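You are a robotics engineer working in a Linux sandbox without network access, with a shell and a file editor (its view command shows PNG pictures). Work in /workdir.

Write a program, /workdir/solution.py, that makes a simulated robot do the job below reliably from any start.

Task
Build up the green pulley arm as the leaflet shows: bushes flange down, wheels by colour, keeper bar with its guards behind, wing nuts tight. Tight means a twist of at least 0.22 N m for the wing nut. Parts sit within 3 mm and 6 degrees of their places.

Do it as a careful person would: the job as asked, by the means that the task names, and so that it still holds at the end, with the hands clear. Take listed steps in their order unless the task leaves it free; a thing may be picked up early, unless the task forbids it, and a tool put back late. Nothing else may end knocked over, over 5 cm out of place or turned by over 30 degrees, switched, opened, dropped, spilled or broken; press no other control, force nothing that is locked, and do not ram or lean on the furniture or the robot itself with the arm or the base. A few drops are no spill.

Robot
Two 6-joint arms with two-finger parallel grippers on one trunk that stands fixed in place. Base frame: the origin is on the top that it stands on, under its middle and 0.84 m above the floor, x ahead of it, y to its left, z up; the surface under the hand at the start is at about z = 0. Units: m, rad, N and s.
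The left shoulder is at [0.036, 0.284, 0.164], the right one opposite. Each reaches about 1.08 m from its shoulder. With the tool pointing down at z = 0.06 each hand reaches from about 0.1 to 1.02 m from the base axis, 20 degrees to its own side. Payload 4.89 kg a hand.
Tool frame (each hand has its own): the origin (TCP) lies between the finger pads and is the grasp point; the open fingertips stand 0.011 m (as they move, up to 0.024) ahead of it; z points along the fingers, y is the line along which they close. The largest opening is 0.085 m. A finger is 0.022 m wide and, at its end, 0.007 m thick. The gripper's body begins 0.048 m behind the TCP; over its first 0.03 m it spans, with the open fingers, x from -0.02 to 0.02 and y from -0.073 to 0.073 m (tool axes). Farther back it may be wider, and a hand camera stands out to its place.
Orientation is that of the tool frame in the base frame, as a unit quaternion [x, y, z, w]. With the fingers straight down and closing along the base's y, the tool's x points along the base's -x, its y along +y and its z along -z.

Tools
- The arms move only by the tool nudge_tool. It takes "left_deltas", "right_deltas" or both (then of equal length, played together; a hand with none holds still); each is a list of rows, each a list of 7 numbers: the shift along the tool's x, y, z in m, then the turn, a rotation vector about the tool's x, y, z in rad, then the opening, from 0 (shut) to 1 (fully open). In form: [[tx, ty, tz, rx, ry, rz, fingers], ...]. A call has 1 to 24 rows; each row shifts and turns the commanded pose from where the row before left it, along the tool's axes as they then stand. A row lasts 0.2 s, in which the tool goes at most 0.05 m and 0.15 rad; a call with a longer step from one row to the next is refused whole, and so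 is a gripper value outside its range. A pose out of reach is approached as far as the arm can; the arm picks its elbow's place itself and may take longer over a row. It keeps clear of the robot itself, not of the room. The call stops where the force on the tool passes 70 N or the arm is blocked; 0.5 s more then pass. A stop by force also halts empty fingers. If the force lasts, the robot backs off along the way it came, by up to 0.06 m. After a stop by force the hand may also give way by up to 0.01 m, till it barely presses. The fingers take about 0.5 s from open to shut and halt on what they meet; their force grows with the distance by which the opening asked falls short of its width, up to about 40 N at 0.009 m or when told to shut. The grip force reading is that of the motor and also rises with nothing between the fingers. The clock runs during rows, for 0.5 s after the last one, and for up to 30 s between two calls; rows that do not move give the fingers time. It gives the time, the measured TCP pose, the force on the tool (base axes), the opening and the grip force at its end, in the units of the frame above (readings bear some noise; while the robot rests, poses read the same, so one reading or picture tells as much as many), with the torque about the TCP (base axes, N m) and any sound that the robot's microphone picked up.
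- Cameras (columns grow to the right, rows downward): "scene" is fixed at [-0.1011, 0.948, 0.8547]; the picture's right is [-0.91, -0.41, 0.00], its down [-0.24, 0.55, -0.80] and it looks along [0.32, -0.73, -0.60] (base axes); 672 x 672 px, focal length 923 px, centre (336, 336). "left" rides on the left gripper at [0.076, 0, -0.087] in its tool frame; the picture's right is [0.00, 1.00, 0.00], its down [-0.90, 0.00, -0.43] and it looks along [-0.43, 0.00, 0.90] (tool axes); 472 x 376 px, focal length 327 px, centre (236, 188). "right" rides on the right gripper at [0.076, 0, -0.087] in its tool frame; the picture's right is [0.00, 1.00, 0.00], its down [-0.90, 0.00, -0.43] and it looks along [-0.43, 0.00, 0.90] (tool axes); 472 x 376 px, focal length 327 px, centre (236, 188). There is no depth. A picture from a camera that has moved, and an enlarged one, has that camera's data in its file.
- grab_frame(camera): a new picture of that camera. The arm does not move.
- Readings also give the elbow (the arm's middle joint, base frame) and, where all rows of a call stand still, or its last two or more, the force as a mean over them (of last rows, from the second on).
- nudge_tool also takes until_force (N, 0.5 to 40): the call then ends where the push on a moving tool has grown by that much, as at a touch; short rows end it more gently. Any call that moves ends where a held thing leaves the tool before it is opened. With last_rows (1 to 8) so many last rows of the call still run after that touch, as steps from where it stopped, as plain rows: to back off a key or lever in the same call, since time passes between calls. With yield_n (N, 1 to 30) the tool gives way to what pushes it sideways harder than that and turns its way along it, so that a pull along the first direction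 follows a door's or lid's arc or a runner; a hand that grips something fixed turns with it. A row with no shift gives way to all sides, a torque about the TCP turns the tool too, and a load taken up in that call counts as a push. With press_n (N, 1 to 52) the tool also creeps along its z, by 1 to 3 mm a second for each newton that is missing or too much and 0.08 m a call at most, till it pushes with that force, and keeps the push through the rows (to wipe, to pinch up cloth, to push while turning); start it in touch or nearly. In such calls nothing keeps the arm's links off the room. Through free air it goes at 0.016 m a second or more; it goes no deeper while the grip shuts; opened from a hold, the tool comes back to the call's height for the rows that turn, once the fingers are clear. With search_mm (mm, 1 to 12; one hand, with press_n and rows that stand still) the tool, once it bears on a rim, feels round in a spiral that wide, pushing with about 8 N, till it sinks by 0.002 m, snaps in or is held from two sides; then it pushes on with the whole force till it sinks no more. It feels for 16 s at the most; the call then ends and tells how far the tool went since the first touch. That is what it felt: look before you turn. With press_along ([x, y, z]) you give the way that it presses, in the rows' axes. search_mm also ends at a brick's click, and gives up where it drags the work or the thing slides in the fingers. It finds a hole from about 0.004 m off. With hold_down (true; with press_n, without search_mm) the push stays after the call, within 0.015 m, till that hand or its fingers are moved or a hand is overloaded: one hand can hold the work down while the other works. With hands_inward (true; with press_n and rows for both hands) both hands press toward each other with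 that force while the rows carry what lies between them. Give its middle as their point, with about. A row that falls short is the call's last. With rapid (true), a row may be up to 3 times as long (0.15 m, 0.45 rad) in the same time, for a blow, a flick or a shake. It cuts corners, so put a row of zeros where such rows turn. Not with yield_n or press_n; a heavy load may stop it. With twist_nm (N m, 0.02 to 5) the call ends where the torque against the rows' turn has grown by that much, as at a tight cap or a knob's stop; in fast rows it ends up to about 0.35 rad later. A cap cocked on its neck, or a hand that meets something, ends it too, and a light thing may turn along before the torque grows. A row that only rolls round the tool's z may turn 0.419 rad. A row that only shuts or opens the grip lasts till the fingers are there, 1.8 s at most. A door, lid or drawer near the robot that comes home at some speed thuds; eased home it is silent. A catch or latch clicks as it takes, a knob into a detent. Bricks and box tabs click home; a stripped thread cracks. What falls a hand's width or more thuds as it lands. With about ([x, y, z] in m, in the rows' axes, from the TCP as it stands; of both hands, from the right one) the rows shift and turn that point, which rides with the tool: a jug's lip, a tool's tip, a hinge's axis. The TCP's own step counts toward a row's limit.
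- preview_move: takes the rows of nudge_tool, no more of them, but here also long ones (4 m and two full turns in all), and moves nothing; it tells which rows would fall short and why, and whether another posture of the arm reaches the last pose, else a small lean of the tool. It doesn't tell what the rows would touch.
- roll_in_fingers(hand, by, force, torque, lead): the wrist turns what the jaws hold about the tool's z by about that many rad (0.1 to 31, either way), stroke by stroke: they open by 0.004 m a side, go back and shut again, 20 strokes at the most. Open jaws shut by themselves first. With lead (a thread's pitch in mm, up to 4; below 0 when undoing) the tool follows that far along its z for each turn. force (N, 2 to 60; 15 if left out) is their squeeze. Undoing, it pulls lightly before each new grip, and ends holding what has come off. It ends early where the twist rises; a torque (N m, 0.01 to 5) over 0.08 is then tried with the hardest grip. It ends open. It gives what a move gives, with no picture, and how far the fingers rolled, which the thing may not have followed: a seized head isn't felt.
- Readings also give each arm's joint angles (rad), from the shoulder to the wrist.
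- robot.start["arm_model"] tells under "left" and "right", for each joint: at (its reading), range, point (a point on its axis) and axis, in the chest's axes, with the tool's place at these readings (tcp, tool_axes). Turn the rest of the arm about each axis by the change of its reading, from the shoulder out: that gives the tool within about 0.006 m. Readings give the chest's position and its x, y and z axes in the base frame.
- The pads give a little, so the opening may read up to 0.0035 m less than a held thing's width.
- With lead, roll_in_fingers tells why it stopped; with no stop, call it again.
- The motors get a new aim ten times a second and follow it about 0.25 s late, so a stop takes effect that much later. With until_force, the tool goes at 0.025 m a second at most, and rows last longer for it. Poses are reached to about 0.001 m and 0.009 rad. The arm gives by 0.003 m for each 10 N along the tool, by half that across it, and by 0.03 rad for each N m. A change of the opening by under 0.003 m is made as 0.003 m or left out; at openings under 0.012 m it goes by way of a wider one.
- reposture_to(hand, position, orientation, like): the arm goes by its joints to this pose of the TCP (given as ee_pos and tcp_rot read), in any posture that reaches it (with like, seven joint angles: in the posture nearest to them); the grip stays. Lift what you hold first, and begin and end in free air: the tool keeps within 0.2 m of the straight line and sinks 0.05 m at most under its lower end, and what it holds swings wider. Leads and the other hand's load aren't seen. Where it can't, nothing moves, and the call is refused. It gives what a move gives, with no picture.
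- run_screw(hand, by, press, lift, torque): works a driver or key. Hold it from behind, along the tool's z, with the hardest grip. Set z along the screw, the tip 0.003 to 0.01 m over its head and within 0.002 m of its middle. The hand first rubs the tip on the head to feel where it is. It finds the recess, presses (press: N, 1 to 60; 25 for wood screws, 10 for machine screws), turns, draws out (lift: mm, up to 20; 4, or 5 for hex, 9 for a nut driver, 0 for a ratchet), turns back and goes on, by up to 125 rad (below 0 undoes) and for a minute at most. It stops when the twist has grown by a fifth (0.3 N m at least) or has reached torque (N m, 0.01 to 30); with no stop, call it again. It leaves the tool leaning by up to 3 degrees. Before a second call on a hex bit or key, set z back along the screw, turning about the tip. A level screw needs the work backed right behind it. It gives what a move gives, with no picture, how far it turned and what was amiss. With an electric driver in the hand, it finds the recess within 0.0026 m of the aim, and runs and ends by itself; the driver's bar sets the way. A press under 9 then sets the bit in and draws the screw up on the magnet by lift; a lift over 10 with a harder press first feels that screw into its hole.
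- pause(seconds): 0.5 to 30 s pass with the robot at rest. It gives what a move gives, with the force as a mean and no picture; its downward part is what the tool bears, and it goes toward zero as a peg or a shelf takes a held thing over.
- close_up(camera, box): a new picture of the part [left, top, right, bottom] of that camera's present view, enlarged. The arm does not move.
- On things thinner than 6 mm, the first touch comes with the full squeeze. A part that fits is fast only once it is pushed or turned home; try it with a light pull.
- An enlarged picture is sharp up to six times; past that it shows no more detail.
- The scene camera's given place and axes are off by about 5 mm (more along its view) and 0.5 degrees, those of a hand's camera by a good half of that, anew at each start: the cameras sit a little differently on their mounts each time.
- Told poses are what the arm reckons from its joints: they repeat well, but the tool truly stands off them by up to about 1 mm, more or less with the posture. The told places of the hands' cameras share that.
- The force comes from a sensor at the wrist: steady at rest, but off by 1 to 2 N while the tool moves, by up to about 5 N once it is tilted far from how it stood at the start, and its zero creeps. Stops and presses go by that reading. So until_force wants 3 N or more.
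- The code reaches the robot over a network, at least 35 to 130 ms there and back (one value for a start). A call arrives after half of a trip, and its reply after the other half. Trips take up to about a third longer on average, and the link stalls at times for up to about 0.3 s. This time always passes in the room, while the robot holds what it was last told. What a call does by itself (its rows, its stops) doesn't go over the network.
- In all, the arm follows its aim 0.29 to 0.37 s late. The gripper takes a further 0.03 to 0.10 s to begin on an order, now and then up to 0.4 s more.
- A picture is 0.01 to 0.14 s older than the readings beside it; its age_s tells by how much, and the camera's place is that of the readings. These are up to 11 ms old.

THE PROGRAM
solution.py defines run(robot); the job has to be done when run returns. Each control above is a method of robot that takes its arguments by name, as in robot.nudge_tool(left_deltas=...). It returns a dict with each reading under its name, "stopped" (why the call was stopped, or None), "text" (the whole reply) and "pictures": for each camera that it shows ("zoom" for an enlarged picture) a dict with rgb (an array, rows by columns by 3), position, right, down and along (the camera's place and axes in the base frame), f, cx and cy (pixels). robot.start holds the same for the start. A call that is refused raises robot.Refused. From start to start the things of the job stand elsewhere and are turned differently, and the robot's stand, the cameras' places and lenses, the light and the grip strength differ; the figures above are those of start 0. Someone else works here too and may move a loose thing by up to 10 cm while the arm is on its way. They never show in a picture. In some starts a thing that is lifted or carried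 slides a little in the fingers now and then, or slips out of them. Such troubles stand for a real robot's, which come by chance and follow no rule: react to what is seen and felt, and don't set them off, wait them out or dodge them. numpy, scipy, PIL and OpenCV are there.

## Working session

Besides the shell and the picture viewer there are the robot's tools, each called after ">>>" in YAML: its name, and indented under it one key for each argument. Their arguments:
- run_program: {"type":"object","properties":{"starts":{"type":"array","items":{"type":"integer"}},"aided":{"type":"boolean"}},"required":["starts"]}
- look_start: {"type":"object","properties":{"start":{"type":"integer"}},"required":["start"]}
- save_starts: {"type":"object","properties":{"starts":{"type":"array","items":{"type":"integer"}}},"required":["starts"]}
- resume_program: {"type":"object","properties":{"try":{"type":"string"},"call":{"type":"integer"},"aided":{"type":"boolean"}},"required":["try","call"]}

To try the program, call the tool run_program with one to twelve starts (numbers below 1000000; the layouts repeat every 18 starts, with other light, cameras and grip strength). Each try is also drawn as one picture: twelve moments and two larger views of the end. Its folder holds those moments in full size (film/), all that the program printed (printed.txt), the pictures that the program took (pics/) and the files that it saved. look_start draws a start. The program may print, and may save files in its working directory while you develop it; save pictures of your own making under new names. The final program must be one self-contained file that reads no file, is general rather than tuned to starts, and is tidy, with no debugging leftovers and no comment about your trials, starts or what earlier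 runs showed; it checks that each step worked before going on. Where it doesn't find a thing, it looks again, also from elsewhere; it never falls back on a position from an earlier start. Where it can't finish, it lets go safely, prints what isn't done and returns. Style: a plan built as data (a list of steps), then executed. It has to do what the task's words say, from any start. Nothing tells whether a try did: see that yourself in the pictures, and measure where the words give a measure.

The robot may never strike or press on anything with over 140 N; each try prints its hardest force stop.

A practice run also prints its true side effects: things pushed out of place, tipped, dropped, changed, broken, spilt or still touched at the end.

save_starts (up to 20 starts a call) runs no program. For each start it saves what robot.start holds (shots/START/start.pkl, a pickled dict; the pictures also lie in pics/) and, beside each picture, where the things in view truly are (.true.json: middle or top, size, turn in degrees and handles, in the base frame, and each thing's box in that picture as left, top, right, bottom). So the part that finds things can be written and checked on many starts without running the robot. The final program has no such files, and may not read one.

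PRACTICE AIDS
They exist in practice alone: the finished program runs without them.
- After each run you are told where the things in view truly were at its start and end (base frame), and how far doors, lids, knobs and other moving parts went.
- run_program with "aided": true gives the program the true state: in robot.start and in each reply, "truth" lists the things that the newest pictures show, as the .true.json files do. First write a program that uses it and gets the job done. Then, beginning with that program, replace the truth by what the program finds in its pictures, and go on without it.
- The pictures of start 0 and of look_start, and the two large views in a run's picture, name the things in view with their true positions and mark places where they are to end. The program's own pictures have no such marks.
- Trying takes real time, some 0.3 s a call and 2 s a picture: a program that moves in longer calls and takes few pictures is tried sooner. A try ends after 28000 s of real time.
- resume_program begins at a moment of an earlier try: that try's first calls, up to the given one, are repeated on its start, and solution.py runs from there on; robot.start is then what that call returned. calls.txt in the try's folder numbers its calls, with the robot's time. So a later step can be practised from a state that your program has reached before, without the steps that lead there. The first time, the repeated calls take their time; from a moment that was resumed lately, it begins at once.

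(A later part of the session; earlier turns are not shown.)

>>> run_program:
  starts: [30,37,2,22,25,26,27,32,49,51]
  aided: true

```text
start 30: the program ran to its end; ended at 1129 s after 693 calls; force stops 0; side effects: none; picture: runs/033_start30/film.png
truly, at the start (base frame, m): green pulley arm middle [0.232, -0.044, 0.043], turned -90.0 degrees; brass bush middle [0.348, 0.19, 0.015], turned -90.0 degrees; red pulley wheel middle [0.43, -0.191, 0.012], turned -90.0 degrees; brass bush middle [0.348, 0.14, 0.015], turned -90.0 degrees; yellow pulley wheel middle [0.43, 0.183, 0.012], turned -90.0 degrees; brass bush middle [0.433, 0.04, 0.015], turned -90.0 degrees; white pulley wheel middle [0.43, -0.273, 0.012], turned -90.0 degrees; brass bush middle [0.433, -0.015, 0.015], turned -90.0 degrees; blue pulley wheel middle [0.43, 0.101, 0.012], turned -90.0 degrees; black keeper bar middle [0.356, -0.045, 0.018], turned -90.0 degrees; wing nut middle [0.433, -0.075, 0.015], turned -180.0 degrees; wing nut middle [0.433, -0.133, 0.015], turned -180.0 degrees; wing nut middle [0.361, -0.213, 0.013], turned 174.0 degrees; wing nut middle [0.348, -0.281, 0.015], turned -180.0 degrees; spray bottle trigger middle [0.65, 0.134, 0.225], turned to -0.0 degrees (shut 0.0, open 20.0); lid middle [0.614, -0.4, 0.18], turned 103.0 degrees
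truly, at the end (base frame, m): green pulley arm middle [0.23, -0.045, 0.043], turned -90.0 degrees; red pulley wheel middle [0.231, 0.043, 0.035], turned -116.0 degrees; yellow pulley wheel middle [0.23, -0.038, 0.035], turned -120.0 degrees; brass bush middle [0.23, -0.118, 0.035], turned -90.0 degrees; white pulley wheel middle [0.23, -0.118, 0.035], turned -55.0 degrees; brass bush middle [0.23, -0.038, 0.035], turned -91.0 degrees; blue pulley wheel middle [0.23, -0.198, 0.035], turned -80.0 degrees; black keeper bar middle [0.241, -0.077, 0.043], turned -90.0 degrees; wing nut middle [0.23, 0.042, 0.064], turned -117.0 degrees; wing nut middle [0.229, -0.198, 0.064], turned -148.0 degrees; wing nut middle [0.23, -0.038, 0.064], turned -121.0 degrees; wing nut middle [0.23, -0.118, 0.064], turned -151.0 degrees; long beige tray middle [0.389, -0.038, 0.011], turned -90.0 degrees; pulley arm leaflet middle [0.605, -0.128, 0.133], turned -90.0 degrees; spray bottle trigger middle [0.65, 0.134, 0.225], turned to -0.0 degrees (shut 0.0, open 20.0)
truly, parts that move: spray bottle trigger turns from 0 (shut) to 20 (open) degrees: -0 at the start, -0 to -0 on the way, -0 at the end; bag sealer arm turns from 0 (shut) to 24 (open) degrees: -0 at the start, -0 to -0 on the way, -0 at the end; stud press lever turns from 0 (shut) to 38 (open) degrees: -0 at the start, -0 to -0 on the way, -0 at the end
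[1129s #693] The pulley arm is built up.
time 1128.7 cpu 31

start 37: the program ran to its end; ended at 1225 s after 746 calls; force stops 0; side effects: none; picture: runs/033_start37/film.png
truly, at the start (base frame, m): green pulley arm middle [0.232, 0.055, 0.043], turned -90.0 degrees; brass bush middle [0.348, 0.29, 0.015], turned -90.0 degrees; red pulley wheel middle [0.43, -0.091, 0.012], turned -90.0 degrees; brass bush middle [0.348, 0.24, 0.015], turned -90.0 degrees; yellow pulley wheel middle [0.43, 0.283, 0.012], turned -90.0 degrees; brass bush middle [0.433, 0.14, 0.015], turned -90.0 degrees; white pulley wheel middle [0.43, -0.173, 0.012], turned -90.0 degrees; brass bush middle [0.433, 0.085, 0.015], turned -90.0 degrees; blue pulley wheel middle [0.43, 0.201, 0.012], turned -90.0 degrees; black keeper bar middle [0.356, 0.055, 0.018], turned -90.0 degrees; wing nut middle [0.433, 0.025, 0.015], turned 180.0 degrees; wing nut middle [0.433, -0.033, 0.015], turned 180.0 degrees; wing nut middle [0.334, -0.136, 0.013], turned 148.0 degrees; wing nut middle [0.348, -0.181, 0.015], turned 180.0 degrees; spray bottle trigger middle [0.65, 0.233, 0.225], turned to -0.0 degrees (shut 0.0, open 20.0); lid middle [0.573, -0.306, 0.18], turned 92.0 degrees
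truly, at the end (base frame, m): green pulley arm middle [0.23, 0.056, 0.043], turned -91.0 degrees; red pulley wheel middle [0.231, 0.144, 0.035], turned -135.0 degrees; yellow pulley wheel middle [0.23, 0.064, 0.035], turned -60.0 degrees; brass bush middle [0.23, -0.017, 0.035], turned -90.0 degrees; white pulley wheel middle [0.23, -0.016, 0.035], turned -61.0 degrees; brass bush middle [0.23, 0.064, 0.035], turned -137.0 degrees; blue pulley wheel middle [0.229, -0.096, 0.035], turned -90.0 degrees; black keeper bar middle [0.241, 0.024, 0.043], turned -91.0 degrees; wing nut middle [0.231, 0.144, 0.064], turned -111.0 degrees; wing nut middle [0.231, 0.064, 0.064], turned -123.0 degrees; wing nut middle [0.229, -0.096, 0.064], turned -152.0 degrees; wing nut middle [0.23, -0.016, 0.064], turned -155.0 degrees; lid middle [0.573, -0.306, 0.18], turned 92.0 degrees; long beige tray middle [0.382, 0.049, 0.011], turned -91.0 degrees; bag sealer arm middle [0.48, -0.408, 0.159], turned to -0.0 degrees (shut 0.0, open 24.0); pulley arm leaflet middle [0.647, -0.028, 0.133], turned -92.0 degrees
truly, parts that move: spray bottle trigger turns from 0 (shut) to 20 (open) degrees: -0 at the start, -0 to -0 on the way, -0 at the end; bag sealer arm turns from 0 (shut) to 24 (open) degrees: -0 at the start, -0 to -0 on the way, -0 at the end
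[887s #564] screw the wing nut tight on stud 3: the fingers met something on their way to the wing nut
[1225s #746] The pulley arm is built up.
time 1224.7 cpu 53

start 2: the program ran to its end; ended at 1255 s after 742 calls; force stops 0; side effects: none; picture: runs/033_start2/film.png
truly, at the start (base frame, m): green pulley arm middle [0.232, 0.055, 0.043], turned -90.0 degrees; brass bush middle [0.348, 0.29, 0.015], turned -90.0 degrees; red pulley wheel middle [0.43, -0.091, 0.012], turned -90.0 degrees; brass bush middle [0.348, 0.24, 0.015], turned -90.0 degrees; yellow pulley wheel middle [0.43, 0.283, 0.012], turned -90.0 degrees; brass bush middle [0.433, 0.14, 0.015], turned -90.0 degrees; white pulley wheel middle [0.43, -0.173, 0.012], turned -90.0 degrees; brass bush middle [0.433, 0.085, 0.015], turned -90.0 degrees; blue pulley wheel middle [0.43, 0.201, 0.012], turned -90.0 degrees; black keeper bar middle [0.356, 0.055, 0.018], turned -90.0 degrees; wing nut middle [0.433, 0.025, 0.015], turned 180.0 degrees; wing nut middle [0.433, -0.033, 0.015], turned 180.0 degrees; wing nut middle [0.348, -0.123, 0.015], turned 180.0 degrees; wing nut middle [0.346, -0.197, 0.013], turned 29.0 degrees; lid middle [0.621, -0.297, 0.18], turned 100.0 degrees; lid middle [0.708, -0.29, 0.17], turned 90.0 degrees
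truly, at the end (base frame, m): green pulley arm middle [0.23, 0.055, 0.043], turned -91.0 degrees; red pulley wheel middle [0.231, 0.143, 0.035], turned -120.0 degrees; yellow pulley wheel middle [0.23, 0.063, 0.035], turned -120.0 degrees; brass bush middle [0.229, -0.016, 0.035], turned -94.0 degrees; white pulley wheel middle [0.229, -0.016, 0.035], turned -57.0 degrees; brass bush middle [0.23, 0.062, 0.035], turned -90.0 degrees; blue pulley wheel middle [0.228, -0.097, 0.035], turned -90.0 degrees; black keeper bar middle [0.24, 0.023, 0.043], turned -91.0 degrees; wing nut middle [0.231, 0.143, 0.064], turned -111.0 degrees; wing nut middle [0.229, -0.017, 0.064], turned -129.0 degrees; wing nut middle [0.23, 0.063, 0.064], turned -121.0 degrees; wing nut middle [0.228, -0.097, 0.064], turned 39.0 degrees; pulley arm leaflet middle [0.606, -0.025, 0.133], turned -90.0 degrees; lid middle [0.621, -0.297, 0.18], turned 100.0 degrees; long beige tray middle [0.394, 0.051, 0.011], turned -89.0 degrees; bag sealer arm middle [0.48, -0.408, 0.159], turned to -0.0 degrees (shut 0.0, open 24.0)
truly, parts that move: spray bottle trigger turns from 0 (shut) to 20 (open) degrees: -0 at the start, -0 to -0 on the way, -0 at the end; bag sealer arm turns from 0 (shut) to 24 (open) degrees: -0 at the start, -0 to -0 on the way, -0 at the end
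[1027s #631] screw the wing nut tight on stud 4: the wing nut is no longer in the fingers
[1255s #742] The pulley arm is built up.
time 1254.6 cpu 74

start 22: the program ran to its end; ended at 1196 s after 699 calls; force stops 0; side effects: none; picture: runs/033_start22/film.png
truly, at the start (base frame, m): green pulley arm middle [0.232, 0.055, 0.043], turned -90.0 degrees; brass bush middle [0.348, 0.29, 0.015], turned -90.0 degrees; red pulley wheel middle [0.43, -0.091, 0.012], turned -90.0 degrees; brass bush middle [0.348, 0.24, 0.015], turned -90.0 degrees; yellow pulley wheel middle [0.43, 0.283, 0.012], turned -90.0 degrees; brass bush middle [0.433, 0.14, 0.015], turned -90.0 degrees; white pulley wheel middle [0.43, -0.173, 0.012], turned -90.0 degrees; brass bush middle [0.433, 0.085, 0.015], turned -90.0 degrees; blue pulley wheel middle [0.43, 0.201, 0.012], turned -90.0 degrees; black keeper bar middle [0.356, 0.055, 0.018], turned -90.0 degrees; wing nut middle [0.433, 0.025, 0.015], turned 180.0 degrees; wing nut middle [0.433, -0.033, 0.015], turned 180.0 degrees; wing nut middle [0.348, -0.123, 0.015], turned 180.0 degrees; wing nut middle [0.331, -0.167, 0.012], turned 126.0 degrees; spray bottle trigger middle [0.65, 0.233, 0.225], turned to -0.0 degrees (shut 0.0, open 20.0); lid middle [0.628, -0.301, 0.18], turned 105.0 degrees
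truly, at the end (base frame, m): green pulley arm middle [0.229, 0.054, 0.043], turned -91.0 degrees; red pulley wheel middle [0.231, 0.141, 0.035], turned -121.0 degrees; yellow pulley wheel middle [0.229, 0.061, 0.035], turned -121.0 degrees; white pulley wheel middle [0.229, -0.018, 0.035], turned -60.0 degrees; blue pulley wheel middle [0.228, -0.099, 0.035], turned -90.0 degrees; black keeper bar middle [0.24, 0.02, 0.043], turned -91.0 degrees; wing nut middle [0.23, 0.141, 0.064], turned -85.0 degrees; wing nut middle [0.228, -0.099, 0.064], turned -136.0 degrees; wing nut middle [0.229, 0.061, 0.064], turned -119.0 degrees; wing nut middle [0.228, -0.019, 0.064], turned -120.0 degrees; pulley arm leaflet middle [0.605, -0.028, 0.133], turned -90.0 degrees; long beige tray middle [0.39, 0.057, 0.011], turned -90.0 degrees; bag sealer arm middle [0.48, -0.408, 0.159], turned to -0.0 degrees (shut 0.0, open 24.0); hand wash bottle middle [0.628, -0.301, 0.094], turned 105.0 degrees
truly, parts that move: spray bottle trigger turns from 0 (shut) to 20 (open) degrees: -0 at the start, -0 to -0 on the way, -0 at the end; bag sealer arm turns from 0 (shut) to 24 (open) degrees: -0 at the start, -0 to -0 on the way, -0 at the end
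[137s #99] fit the bush on stud 3: the bush is no longer where it was
[1196s #699] The pulley arm is built up.
time 1196.1 cpu 53

start 25: the program ran to its end; ended at 1181 s after 730 calls; force stops 0; side effects: none; picture: runs/033_start25/film.png
truly, at the start (base frame, m): green pulley arm middle [0.232, 0.005, 0.043], turned -90.0 degrees; brass bush middle [0.348, 0.24, 0.015], turned -90.0 degrees; red pulley wheel middle [0.43, -0.141, 0.012], turned -90.0 degrees; brass bush middle [0.348, 0.19, 0.015], turned -90.0 degrees; yellow pulley wheel middle [0.43, 0.233, 0.012], turned -90.0 degrees; brass bush middle [0.433, 0.09, 0.015], turned -90.0 degrees; white pulley wheel middle [0.43, -0.223, 0.012], turned -90.0 degrees; brass bush middle [0.433, 0.035, 0.015], turned -90.0 degrees; blue pulley wheel middle [0.43, 0.151, 0.012], turned -90.0 degrees; black keeper bar middle [0.356, 0.005, 0.018], turned -90.0 degrees; wing nut middle [0.433, -0.025, 0.015], turned 180.0 degrees; wing nut middle [0.433, -0.083, 0.015], turned 180.0 degrees; wing nut middle [0.349, -0.186, 0.012], turned 85.0 degrees; wing nut middle [0.348, -0.231, 0.015], turned 180.0 degrees; spray bottle trigger middle [0.65, 0.183, 0.225], turned to -0.0 degrees (shut 0.0, open 20.0); lid middle [0.617, -0.343, 0.18], turned 110.0 degrees
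truly, at the end (base frame, m): green pulley arm middle [0.229, 0.004, 0.043], turned -91.0 degrees; red pulley wheel middle [0.23, 0.092, 0.035], turned -121.0 degrees; yellow pulley wheel middle [0.229, 0.012, 0.035], turned -121.0 degrees; brass bush middle [0.227, -0.068, 0.035], turned -109.0 degrees; white pulley wheel middle [0.228, -0.068, 0.035], turned -121.0 degrees; brass bush middle [0.229, 0.011, 0.035], turned -92.0 degrees; blue pulley wheel middle [0.227, -0.147, 0.035], turned -95.0 degrees; black keeper bar middle [0.239, -0.028, 0.043], turned -91.0 degrees; wing nut middle [0.23, 0.092, 0.064], turned -126.0 degrees; wing nut middle [0.229, 0.012, 0.064], turned -144.0 degrees; wing nut middle [0.228, -0.068, 0.064], turned -101.0 degrees; wing nut middle [0.227, -0.148, 0.064], turned -152.0 degrees; long beige tray middle [0.387, 0.006, 0.011], turned -90.0 degrees; pulley arm leaflet middle [0.605, -0.078, 0.133], turned -90.0 degrees; lid middle [0.617, -0.343, 0.18], turned 110.0 degrees; bag sealer arm middle [0.48, -0.458, 0.159], turned to -0.0 degrees (shut 0.0, open 24.0)
truly, parts that move: spray bottle trigger turns from 0 (shut) to 20 (open) degrees: -0 at the start, -0 to -0 on the way, -0 at the end; bag sealer arm turns from 0 (shut) to 24 (open) degrees: -0 at the start, -0 to -0 on the way, -0 at the end
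[40s #29] calibrate the camera: the views of the wheel do not agree
[1180s #730] The pulley arm is built up.
time 1180.5 cpu 58

start 26: the program ran to its end; ended at 1161 s after 692 calls; force stops 0; side effects: none; picture: runs/033_start26/film.png
truly, at the start (base frame, m): green pulley arm middle [0.182, 0.006, 0.043], turned -90.0 degrees; brass bush middle [0.298, 0.24, 0.015], turned -90.0 degrees; red pulley wheel middle [0.38, -0.141, 0.012], turned -90.0 degrees; brass bush middle [0.298, 0.19, 0.015], turned -90.0 degrees; white pulley wheel middle [0.38, -0.223, 0.012], turned -90.0 degrees; brass bush middle [0.383, 0.035, 0.015], turned -90.0 degrees; black keeper bar middle [0.306, 0.005, 0.018], turned -90.0 degrees; wing nut middle [0.383, -0.025, 0.015], turned -180.0 degrees; wing nut middle [0.383, -0.083, 0.015], turned -180.0 degrees; wing nut middle [0.298, -0.173, 0.015], turned -180.0 degrees; wing nut middle [0.31, -0.235, 0.013], turned -126.0 degrees; spray bottle trigger middle [0.6, 0.184, 0.225], turned to -0.0 degrees (shut 0.0, open 20.0); lid middle [0.527, -0.343, 0.18], turned 95.0 degrees; lid middle [0.632, -0.338, 0.17], turned 83.0 degrees; spray bottle middle [0.6, 0.22, 0.135], turned 90.0 degrees; bag sealer arm middle [0.43, -0.457, 0.159], turned to -0.0 degrees (shut 0.0, open 24.0)
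truly, at the end (base frame, m): green pulley arm middle [0.178, 0.003, 0.043], turned -90.0 degrees; yellow pulley wheel middle [0.179, 0.011, 0.035], turned -121.0 degrees; white pulley wheel middle [0.179, -0.069, 0.035], turned -62.0 degrees; blue pulley wheel middle [0.177, -0.149, 0.035], turned -90.0 degrees; black keeper bar middle [0.19, -0.029, 0.043], turned -91.0 degrees; wing nut middle [0.178, -0.069, 0.064], turned -93.0 degrees; wing nut middle [0.179, 0.011, 0.064], turned -132.0 degrees; wing nut middle [0.177, -0.149, 0.064], turned 67.0 degrees; pulley arm leaflet middle [0.555, -0.078, 0.133], turned -90.0 degrees; lid middle [0.527, -0.343, 0.18], turned 95.0 degrees; long beige tray middle [0.341, 0.003, 0.011], turned -89.0 degrees; spray bottle trigger middle [0.6, 0.184, 0.225], turned to -0.0 degrees (shut 0.0, open 20.0); hand wash bottle middle [0.527, -0.343, 0.094], turned 95.0 degrees; lid middle [0.632, -0.338, 0.17], turned 83.0 degrees; bag sealer arm middle [0.43, -0.457, 0.159], turned to -0.0 degrees (shut 0.0, open 24.0)
truly, parts that move: spray bottle trigger turns from 0 (shut) to 20 (open) degrees: -0 at the start, -0 to -0 on the way, -0 at the end; bag sealer arm turns from 0 (shut) to 24 (open) degrees: -0 at the start, -0 to -0 on the way, -0 at the end; stud press lever turns from 0 (shut) to 38 (open) degrees: -0 at the start, -0 to -0 on the way, -0 at the end
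[1161s #692] The pulley arm is built up.
time 1160.9 cpu 56

start 27: the program ran to its end; ended at 1169 s after 716 calls; force stops 0; side effects: none; picture: runs/033_start27/film.png
truly, at the start (base frame, m): green pulley arm middle [0.232, 0.055, 0.043], turned -90.0 degrees; brass bush middle [0.348, 0.29, 0.015], turned -90.0 degrees; red pulley wheel middle [0.43, -0.091, 0.012], turned -90.0 degrees; brass bush middle [0.348, 0.24, 0.015], turned -90.0 degrees; yellow pulley wheel middle [0.43, 0.283, 0.012], turned -90.0 degrees; brass bush middle [0.433, 0.14, 0.015], turned -90.0 degrees; white pulley wheel middle [0.43, -0.173, 0.012], turned -90.0 degrees; brass bush middle [0.433, 0.085, 0.015], turned -90.0 degrees; blue pulley wheel middle [0.43, 0.201, 0.012], turned -90.0 degrees; black keeper bar middle [0.356, 0.055, 0.018], turned -90.0 degrees; wing nut middle [0.433, 0.025, 0.015], turned 180.0 degrees; wing nut middle [0.433, -0.033, 0.015], turned 180.0 degrees; wing nut middle [0.354, -0.142, 0.013], turned -159.0 degrees; wing nut middle [0.348, -0.181, 0.015], turned 180.0 degrees; lid middle [0.604, -0.296, 0.18], turned 92.0 degrees; spray bottle trigger middle [0.65, 0.233, 0.225], turned to -0.0 degrees (shut 0.0, open 20.0)
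truly, at the end (base frame, m): green pulley arm middle [0.229, 0.054, 0.043], turned -91.0 degrees; red pulley wheel middle [0.23, 0.142, 0.035], turned -120.0 degrees; yellow pulley wheel middle [0.229, 0.062, 0.035], turned -120.0 degrees; white pulley wheel middle [0.228, -0.017, 0.035], turned -116.0 degrees; blue pulley wheel middle [0.228, -0.098, 0.035], turned -91.0 degrees; black keeper bar middle [0.24, 0.021, 0.043], turned -91.0 degrees; wing nut middle [0.23, 0.142, 0.064], turned -113.0 degrees; wing nut middle [0.229, 0.062, 0.064], turned -127.0 degrees; wing nut middle [0.228, -0.018, 0.064], turned -113.0 degrees; wing nut middle [0.228, -0.098, 0.064], turned -156.0 degrees; lid middle [0.604, -0.296, 0.18], turned 92.0 degrees; pulley arm leaflet middle [0.605, -0.028, 0.133], turned -90.0 degrees; long beige tray middle [0.387, 0.052, 0.011], turned -91.0 degrees; bag sealer arm middle [0.48, -0.408, 0.159], turned to -0.0 degrees (shut 0.0, open 24.0); hand wash bottle middle [0.604, -0.296, 0.094], turned 92.0 degrees; lid middle [0.694, -0.295, 0.17], turned 86.0 degrees
truly, parts that move: spray bottle trigger turns from 0 (shut) to 20 (open) degrees: -0 at the start, -0 to -0 on the way, -0 at the end; bag sealer arm turns from 0 (shut) to 24 (open) degrees: -0 at the start, -0 to -0 on the way, -0 at the end
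[342s #238] fit the wheel on stud 3: the wheel is no longer where it was
[1169s #716] The pulley arm is built up.
time 1168.7 cpu 40

start 32: the program ran to its end; ended at 1230 s after 739 calls; force stops 0; side effects: none; picture: runs/033_start32/film.png
truly, at the start (base frame, m): green pulley arm middle [0.232, 0.105, 0.043], turned -90.0 degrees; brass bush middle [0.348, 0.34, 0.015], turned -90.0 degrees; red pulley wheel middle [0.442, -0.043, 0.012], turned 164.0 degrees; brass bush middle [0.348, 0.29, 0.015], turned -90.0 degrees; yellow pulley wheel middle [0.43, 0.333, 0.012], turned -90.0 degrees; brass bush middle [0.433, 0.19, 0.015], turned -90.0 degrees; white pulley wheel middle [0.43, -0.123, 0.012], turned -90.0 degrees; brass bush middle [0.433, 0.135, 0.015], turned -90.0 degrees; blue pulley wheel middle [0.43, 0.251, 0.012], turned -90.0 degrees; black keeper bar middle [0.356, 0.105, 0.018], turned -90.0 degrees; wing nut middle [0.433, 0.075, 0.015], turned -180.0 degrees; wing nut middle [0.433, 0.017, 0.015], turned -180.0 degrees; wing nut middle [0.348, -0.073, 0.015], turned 180.0 degrees; wing nut middle [0.369, -0.124, 0.012], turned 19.0 degrees; stud press lever middle [0.456, 0.51, 0.322], turned to -0.0 degrees (shut 0.0, open 38.0); stud press ram middle [0.505, 0.51, 0.146], slid to -0.0 (shut 0.0, open 0.046)
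truly, at the end (base frame, m): green pulley arm middle [0.228, 0.103, 0.043], turned -90.0 degrees; red pulley wheel middle [0.228, 0.191, 0.035], turned 134.0 degrees; yellow pulley wheel middle [0.229, 0.111, 0.035], turned -121.0 degrees; white pulley wheel middle [0.229, 0.031, 0.035], turned -61.0 degrees; blue pulley wheel middle [0.227, -0.048, 0.036], turned -90.0 degrees; black keeper bar middle [0.239, 0.07, 0.043], turned -90.0 degrees; wing nut middle [0.228, 0.191, 0.064], turned -123.0 degrees; wing nut middle [0.228, 0.031, 0.064], turned -125.0 degrees; wing nut middle [0.228, 0.111, 0.064], turned -133.0 degrees; wing nut middle [0.228, -0.049, 0.064], turned 53.0 degrees; bag sealer arm middle [0.48, -0.358, 0.159], turned to -0.0 degrees (shut 0.0, open 24.0); pulley arm leaflet middle [0.605, 0.022, 0.133], turned -90.0 degrees; long beige tray middle [0.388, 0.105, 0.011], turned -90.0 degrees; bag sealer middle [0.415, -0.385, 0.05], turned -90.0 degrees
truly, parts that move: stud press lever turns from 0 (shut) to 38 (open) degrees: -0 at the start, -0 to -0 on the way, -0 at the end; stud press ram slides from 0 (shut) to 46 (open) mm: -0 at the start, -0 to -0 on the way, -0 at the end; spray bottle trigger turns from 0 (shut) to 20 (open) degrees: -0 at the start, -0 to -0 on the way, -0 at the end; bag sealer arm turns from 0 (shut) to 24 (open) degrees: -0 at the start, -0 to -0 on the way, -0 at the end
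[232s #161] fit the wheel on stud 1: the wheel is no longer where it was
[1230s #739] The pulley arm is built up.
time 1230.4 cpu 43

start 49: the program ran to its end; ended at 1086 s after 702 calls; force stops 0; side effects: none; picture: runs/033_start49/film.png
truly, at the start (base frame, m): green pulley arm middle [0.182, 0.005, 0.043], turned -90.0 degrees; brass bush middle [0.298, 0.24, 0.015], turned -90.0 degrees; red pulley wheel middle [0.38, -0.141, 0.012], turned -90.0 degrees; brass bush middle [0.298, 0.19, 0.015], turned -90.0 degrees; yellow pulley wheel middle [0.38, 0.233, 0.012], turned -90.0 degrees; brass bush middle [0.383, 0.09, 0.015], turned -90.0 degrees; white pulley wheel middle [0.385, -0.242, 0.012], turned 73.0 degrees; brass bush middle [0.383, 0.035, 0.015], turned -90.0 degrees; blue pulley wheel middle [0.38, 0.151, 0.012], turned -90.0 degrees; black keeper bar middle [0.306, 0.005, 0.018], turned -90.0 degrees; wing nut middle [0.383, -0.025, 0.015], turned 180.0 degrees; wing nut middle [0.383, -0.083, 0.015], turned -180.0 degrees; wing nut middle [0.298, -0.173, 0.015], turned 180.0 degrees; wing nut middle [0.298, -0.231, 0.015], turned 180.0 degrees; spray bottle trigger middle [0.6, 0.183, 0.225], turned to -0.0 degrees (shut 0.0, open 20.0); lid middle [0.556, -0.343, 0.18], turned 95.0 degrees
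truly, at the end (base frame, m): green pulley arm middle [0.18, 0.003, 0.043], turned -91.0 degrees; red pulley wheel middle [0.18, 0.09, 0.035], turned -121.0 degrees; yellow pulley wheel middle [0.179, 0.011, 0.035], turned -60.0 degrees; white pulley wheel middle [0.178, -0.069, 0.035], turned 43.0 degrees; blue pulley wheel middle [0.178, -0.149, 0.035], turned -91.0 degrees; black keeper bar middle [0.19, -0.029, 0.043], turned -91.0 degrees; wing nut middle [0.181, 0.091, 0.064], turned -108.0 degrees; wing nut middle [0.178, -0.149, 0.064], turned -134.0 degrees; wing nut middle [0.18, 0.011, 0.064], turned -117.0 degrees; wing nut middle [0.179, -0.069, 0.064], turned -126.0 degrees; pulley arm leaflet middle [0.555, -0.078, 0.133], turned -90.0 degrees; lid middle [0.556, -0.343, 0.18], turned 95.0 degrees; long beige tray middle [0.338, 0.005, 0.011], turned -90.0 degrees; spray bottle trigger middle [0.6, 0.183, 0.225], turned to -0.0 degrees (shut 0.0, open 20.0); bag sealer arm middle [0.43, -0.458, 0.159], turned to -0.0 degrees (shut 0.0, open 24.0); hand wash bottle middle [0.556, -0.343, 0.094], turned 95.0 degrees
truly, parts that move: spray bottle trigger turns from 0 (shut) to 20 (open) degrees: -0 at the start, -0 to -0 on the way, -0 at the end; stud press lever turns from 0 (shut) to 38 (open) degrees: -0 at the start, -0 to -0 on the way, -0 at the end; bag sealer arm turns from 0 (shut) to 24 (open) degrees: -0 at the start, -0 to -0 on the way, -0 at the end
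[329s #244] fit the wheel on stud 3: the fingers met something on their way to the wheel
[1086s #702] The pulley arm is built up.
time 1085.5 cpu 29

start 51: the program ran to its end; ended at 1081 s after 683 calls; force stops 0; side effects: none; picture: runs/033_start51/film.png
truly, at the start (base frame, m): green pulley arm middle [0.182, 0.006, 0.043], turned -90.0 degrees; brass bush middle [0.298, 0.24, 0.015], turned -90.0 degrees; red pulley wheel middle [0.38, -0.141, 0.012], turned -90.0 degrees; brass bush middle [0.383, 0.09, 0.015], turned -90.0 degrees; white pulley wheel middle [0.38, -0.223, 0.012], turned -90.0 degrees; brass bush middle [0.383, 0.035, 0.015], turned -90.0 degrees; blue pulley wheel middle [0.38, 0.151, 0.012], turned -90.0 degrees; black keeper bar middle [0.306, 0.005, 0.018], turned -90.0 degrees; wing nut middle [0.383, -0.025, 0.015], turned -180.0 degrees; wing nut middle [0.383, -0.083, 0.015], turned -180.0 degrees; wing nut middle [0.298, -0.173, 0.015], turned -180.0 degrees; wing nut middle [0.298, -0.231, 0.015], turned -180.0 degrees; spray bottle trigger middle [0.6, 0.184, 0.225], turned to -0.0 degrees (shut 0.0, open 20.0); lid middle [0.574, -0.351, 0.18], turned 105.0 degrees; lid middle [0.665, -0.343, 0.17], turned 86.0 degrees; spray bottle middle [0.6, 0.22, 0.135], turned 90.0 degrees
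truly, at the end (base frame, m): green pulley arm middle [0.181, 0.005, 0.043], turned -91.0 degrees; yellow pulley wheel middle [0.181, 0.013, 0.035], turned -60.0 degrees; white pulley wheel middle [0.181, -0.067, 0.035], turned -68.0 degrees; blue pulley wheel middle [0.18, -0.147, 0.035], turned -90.0 degrees; black keeper bar middle [0.192, -0.026, 0.043], turned -91.0 degrees; wing nut middle [0.18, -0.147, 0.064], turned -139.0 degrees; wing nut middle [0.182, 0.013, 0.064], turned -110.0 degrees; wing nut middle [0.181, -0.067, 0.064], turned -111.0 degrees; pulley arm leaflet middle [0.555, -0.078, 0.133], turned -90.0 degrees; long beige tray middle [0.338, 0.005, 0.011], turned -90.0 degrees; lid middle [0.574, -0.351, 0.18], turned 105.0 degrees; spray bottle trigger middle [0.6, 0.184, 0.225], turned to -0.0 degrees (shut 0.0, open 20.0); bag sealer arm middle [0.43, -0.457, 0.159], turned to -0.0 degrees (shut 0.0, open 24.0); hand wash bottle middle [0.574, -0.351, 0.094], turned 105.0 degrees; lid middle [0.665, -0.343, 0.17], turned 86.0 degrees
truly, parts that move: spray bottle trigger turns from 0 (shut) to 20 (open) degrees: -0 at the start, -0 to -0 on the way, -0 at the end; bag sealer arm turns from 0 (shut) to 24 (open) degrees: -0 at the start, -0 to -0 on the way, -0 at the end; stud press lever turns from 0 (shut) to 38 (open) degrees: -0 at the start, -0 to -0 on the way, -0 at the end
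[56s #43] fit the bush on stud 1: the bush is no longer where it was
[1081s #683] The pulley arm is built up.
time 1080.7 cpu 30
```

```bash
cd /workdir && cat dev/stat.py && python3 dev/stat.py 033
```

```text
import sys,glob,re,pickle,numpy as np
for run in sorted(glob.glob(f'/workdir/runs/{sys.argv[1]}_*')):
    L=open(run+'/log.txt').read().split('\n'); out=[]; step=''
    tw=[];prev=None
    for l in L:
        if '== STEP' in l: step=l.split('STEP')[1]
        if 'HELD' in l:
            v=[float(x) for x in re.findall(r'-?\d+\.\d*',l.split('HELD')[1])]
            nom={'bush':32,'wheel':22.3,'bar':23.5,'nut':26.2}; z=[n for k,n in nom.items() if k in step][0]
            if abs(v[0])>2 or abs(v[2]-z)>2 or abs(v[3])>2.5 or abs(v[4])>3.2: out.append(('HELD',l.split()[1],step[-16:],v))
        if 'left the tool' in l and 'rise' not in l: out.append(('LEFT',l.split()[1],l.split()[2]))
        if 'heard' in l: out.append(('SOUND',l.split()[1],l.split('heard')[1][:20]))
        m=re.search(r'wind_tight.*Tz (\S+)',l)
        if m: prev=float(m.group(1))
        elif prev is not None: tw.append(prev); prev=None
    F=pickle.load(open(run+'/fits.pkl','rb')); by={}
    for f in F:
        if 'find_part' in f[7] or f[7].startswith(('take','measure_','seen_on_stud/fit')): by.setdefault((f[0],f[7],f[1]),[]).append(f[4])
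    low=[(k[0],k[1].split('/')[0],k[2],round(max(v),2)) for k,v in by.items() if max(v)<0.53]
    pulls=[re.search(r'F \[.*, (\S+)\] Tz',l).group(1) for l in L if 'shift/caught/start_thread' in l][::2]
    print(run.split('/')[-1],'holds',sum('HELD' in l for l in L),'twist',tw,'pull',' '.join(pulls),out,low)
033_start2 holds 13 twist [0.66, 0.43, 0.5, 0.57] pull -8.8 -8.8 -6.0 -6.2 [('HELD', '#52', 'e bush on stud 1', [-0.6, 0.0, 36.7, -0.3, 0.7]), ('HELD', '#135', 'e bush on stud 4', [-1.4, 0.0, 34.0, -5.3, -0.2]), ('LEFT', '#190', 'shift/press_home/fit_part'), ('LEFT', '#286', 'shift/press_home/fit_part'), ('LEFT', '#328', 'shift/press_home/fit_part'), ('LEFT', '#626', 'feel/carry_to/move_out')] [(256, 'measure_held', 'WHEEL', 0.51)]
033_start22 holds 13 twist [0.5, 0.6, 0.51, 0.47] pull -5.7 -4.4 -9.4 -5.9 [('LEFT', '#292', 'shift/press_home/fit_part')] [(99, 'take', 'BUSH', 0.01), (133, 'recognise', 'BUSH', 0.34)]
033_start25 holds 13 twist [0.48, 0.52, 0.49, 0.59] pull -5.9 -5.7 -6.3 -7.5 [('HELD', '#124', 'e bush on stud 3', [-0.5, 0.2, 29.2, -0.2, 0.0]), ('LEFT', '#254', 'shift/press_home/fit_part')] [(31, 'recognise', 'WHEEL', 0.23)]
033_start26 holds 13 twist [0.61, 0.53, 0.39, 0.62] pull -9.0 -4.2 -8.8 -5.0 [('LEFT', '#192', 'shift/press_home/fit_part'), ('LEFT', '#328', 'shift/press_home/fit_part')] []
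033_start27 holds 14 twist [0.73, 0.54, 0.44, 0.62] pull -5.0 -5.9 -6.7 -7.0 [('LEFT', '#187', 'shift/press_home/fit_part'), ('HELD', '#355', 't the keeper bar', [2.8, 0.9, 20.2, -1.9, 2.2])] [(238, 'take', 'WHEEL', 0.02), (244, 'recognise', 'WHEEL', 0.17), (263, 'measure_held', 'WHEEL', 0.48)]
033_start30 holds 13 twist [0.54, 0.5, 0.49, 0.66] pull -4.4 -8.5 -8.6 -6.9 [('LEFT', '#319', 'shift/press_home/fit_part')] []
033_start32 holds 13 twist [0.55, 0.5, 0.47, 0.53] pull -6.1 -5.7 -6.7 -7.7 [('LEFT', '#216', 'shift/press_home/fit_part'), ('LEFT', '#308', 'shift/press_home/fit_part')] [(161, 'take', 'WHEEL', 0.06), (167, 'recognise', 'WHEEL', 0.21)]
033_start37 holds 13 twist [0.51, 0.55, 0.51, 0.43] pull -5.6 -4.3 -8.8 -5.8 [('LEFT', '#232', 'shift/press_home/fit_part'), ('HELD', '#584', ' tight on stud 3', [-1.8, 0.6, 28.7, 1.9, -0.2])] []
033_start49 holds 13 twist [0.46, 0.58, 0.58, 0.64] pull -8.3 -8.4 -8.2 -6.4 [('LEFT', '#317', 'shift/press_home/fit_part'), ('LEFT', '#362', 'shift/press_home/fit_part')] []
033_start51 holds 13 twist [0.56, 0.58, 0.45, 0.71] pull -8.5 -5.6 -8.1 -7.3 [('LEFT', '#204', 'shift/press_home/fit_part'), ('LEFT', '#296', 'shift/press_home/fit_part'), ('LEFT', '#342', 'shift/press_home/fit_part')] [(43, 'take', 'BUSH', 0.02), (133, 'recognise', 'BUSH', 0.13)]
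```

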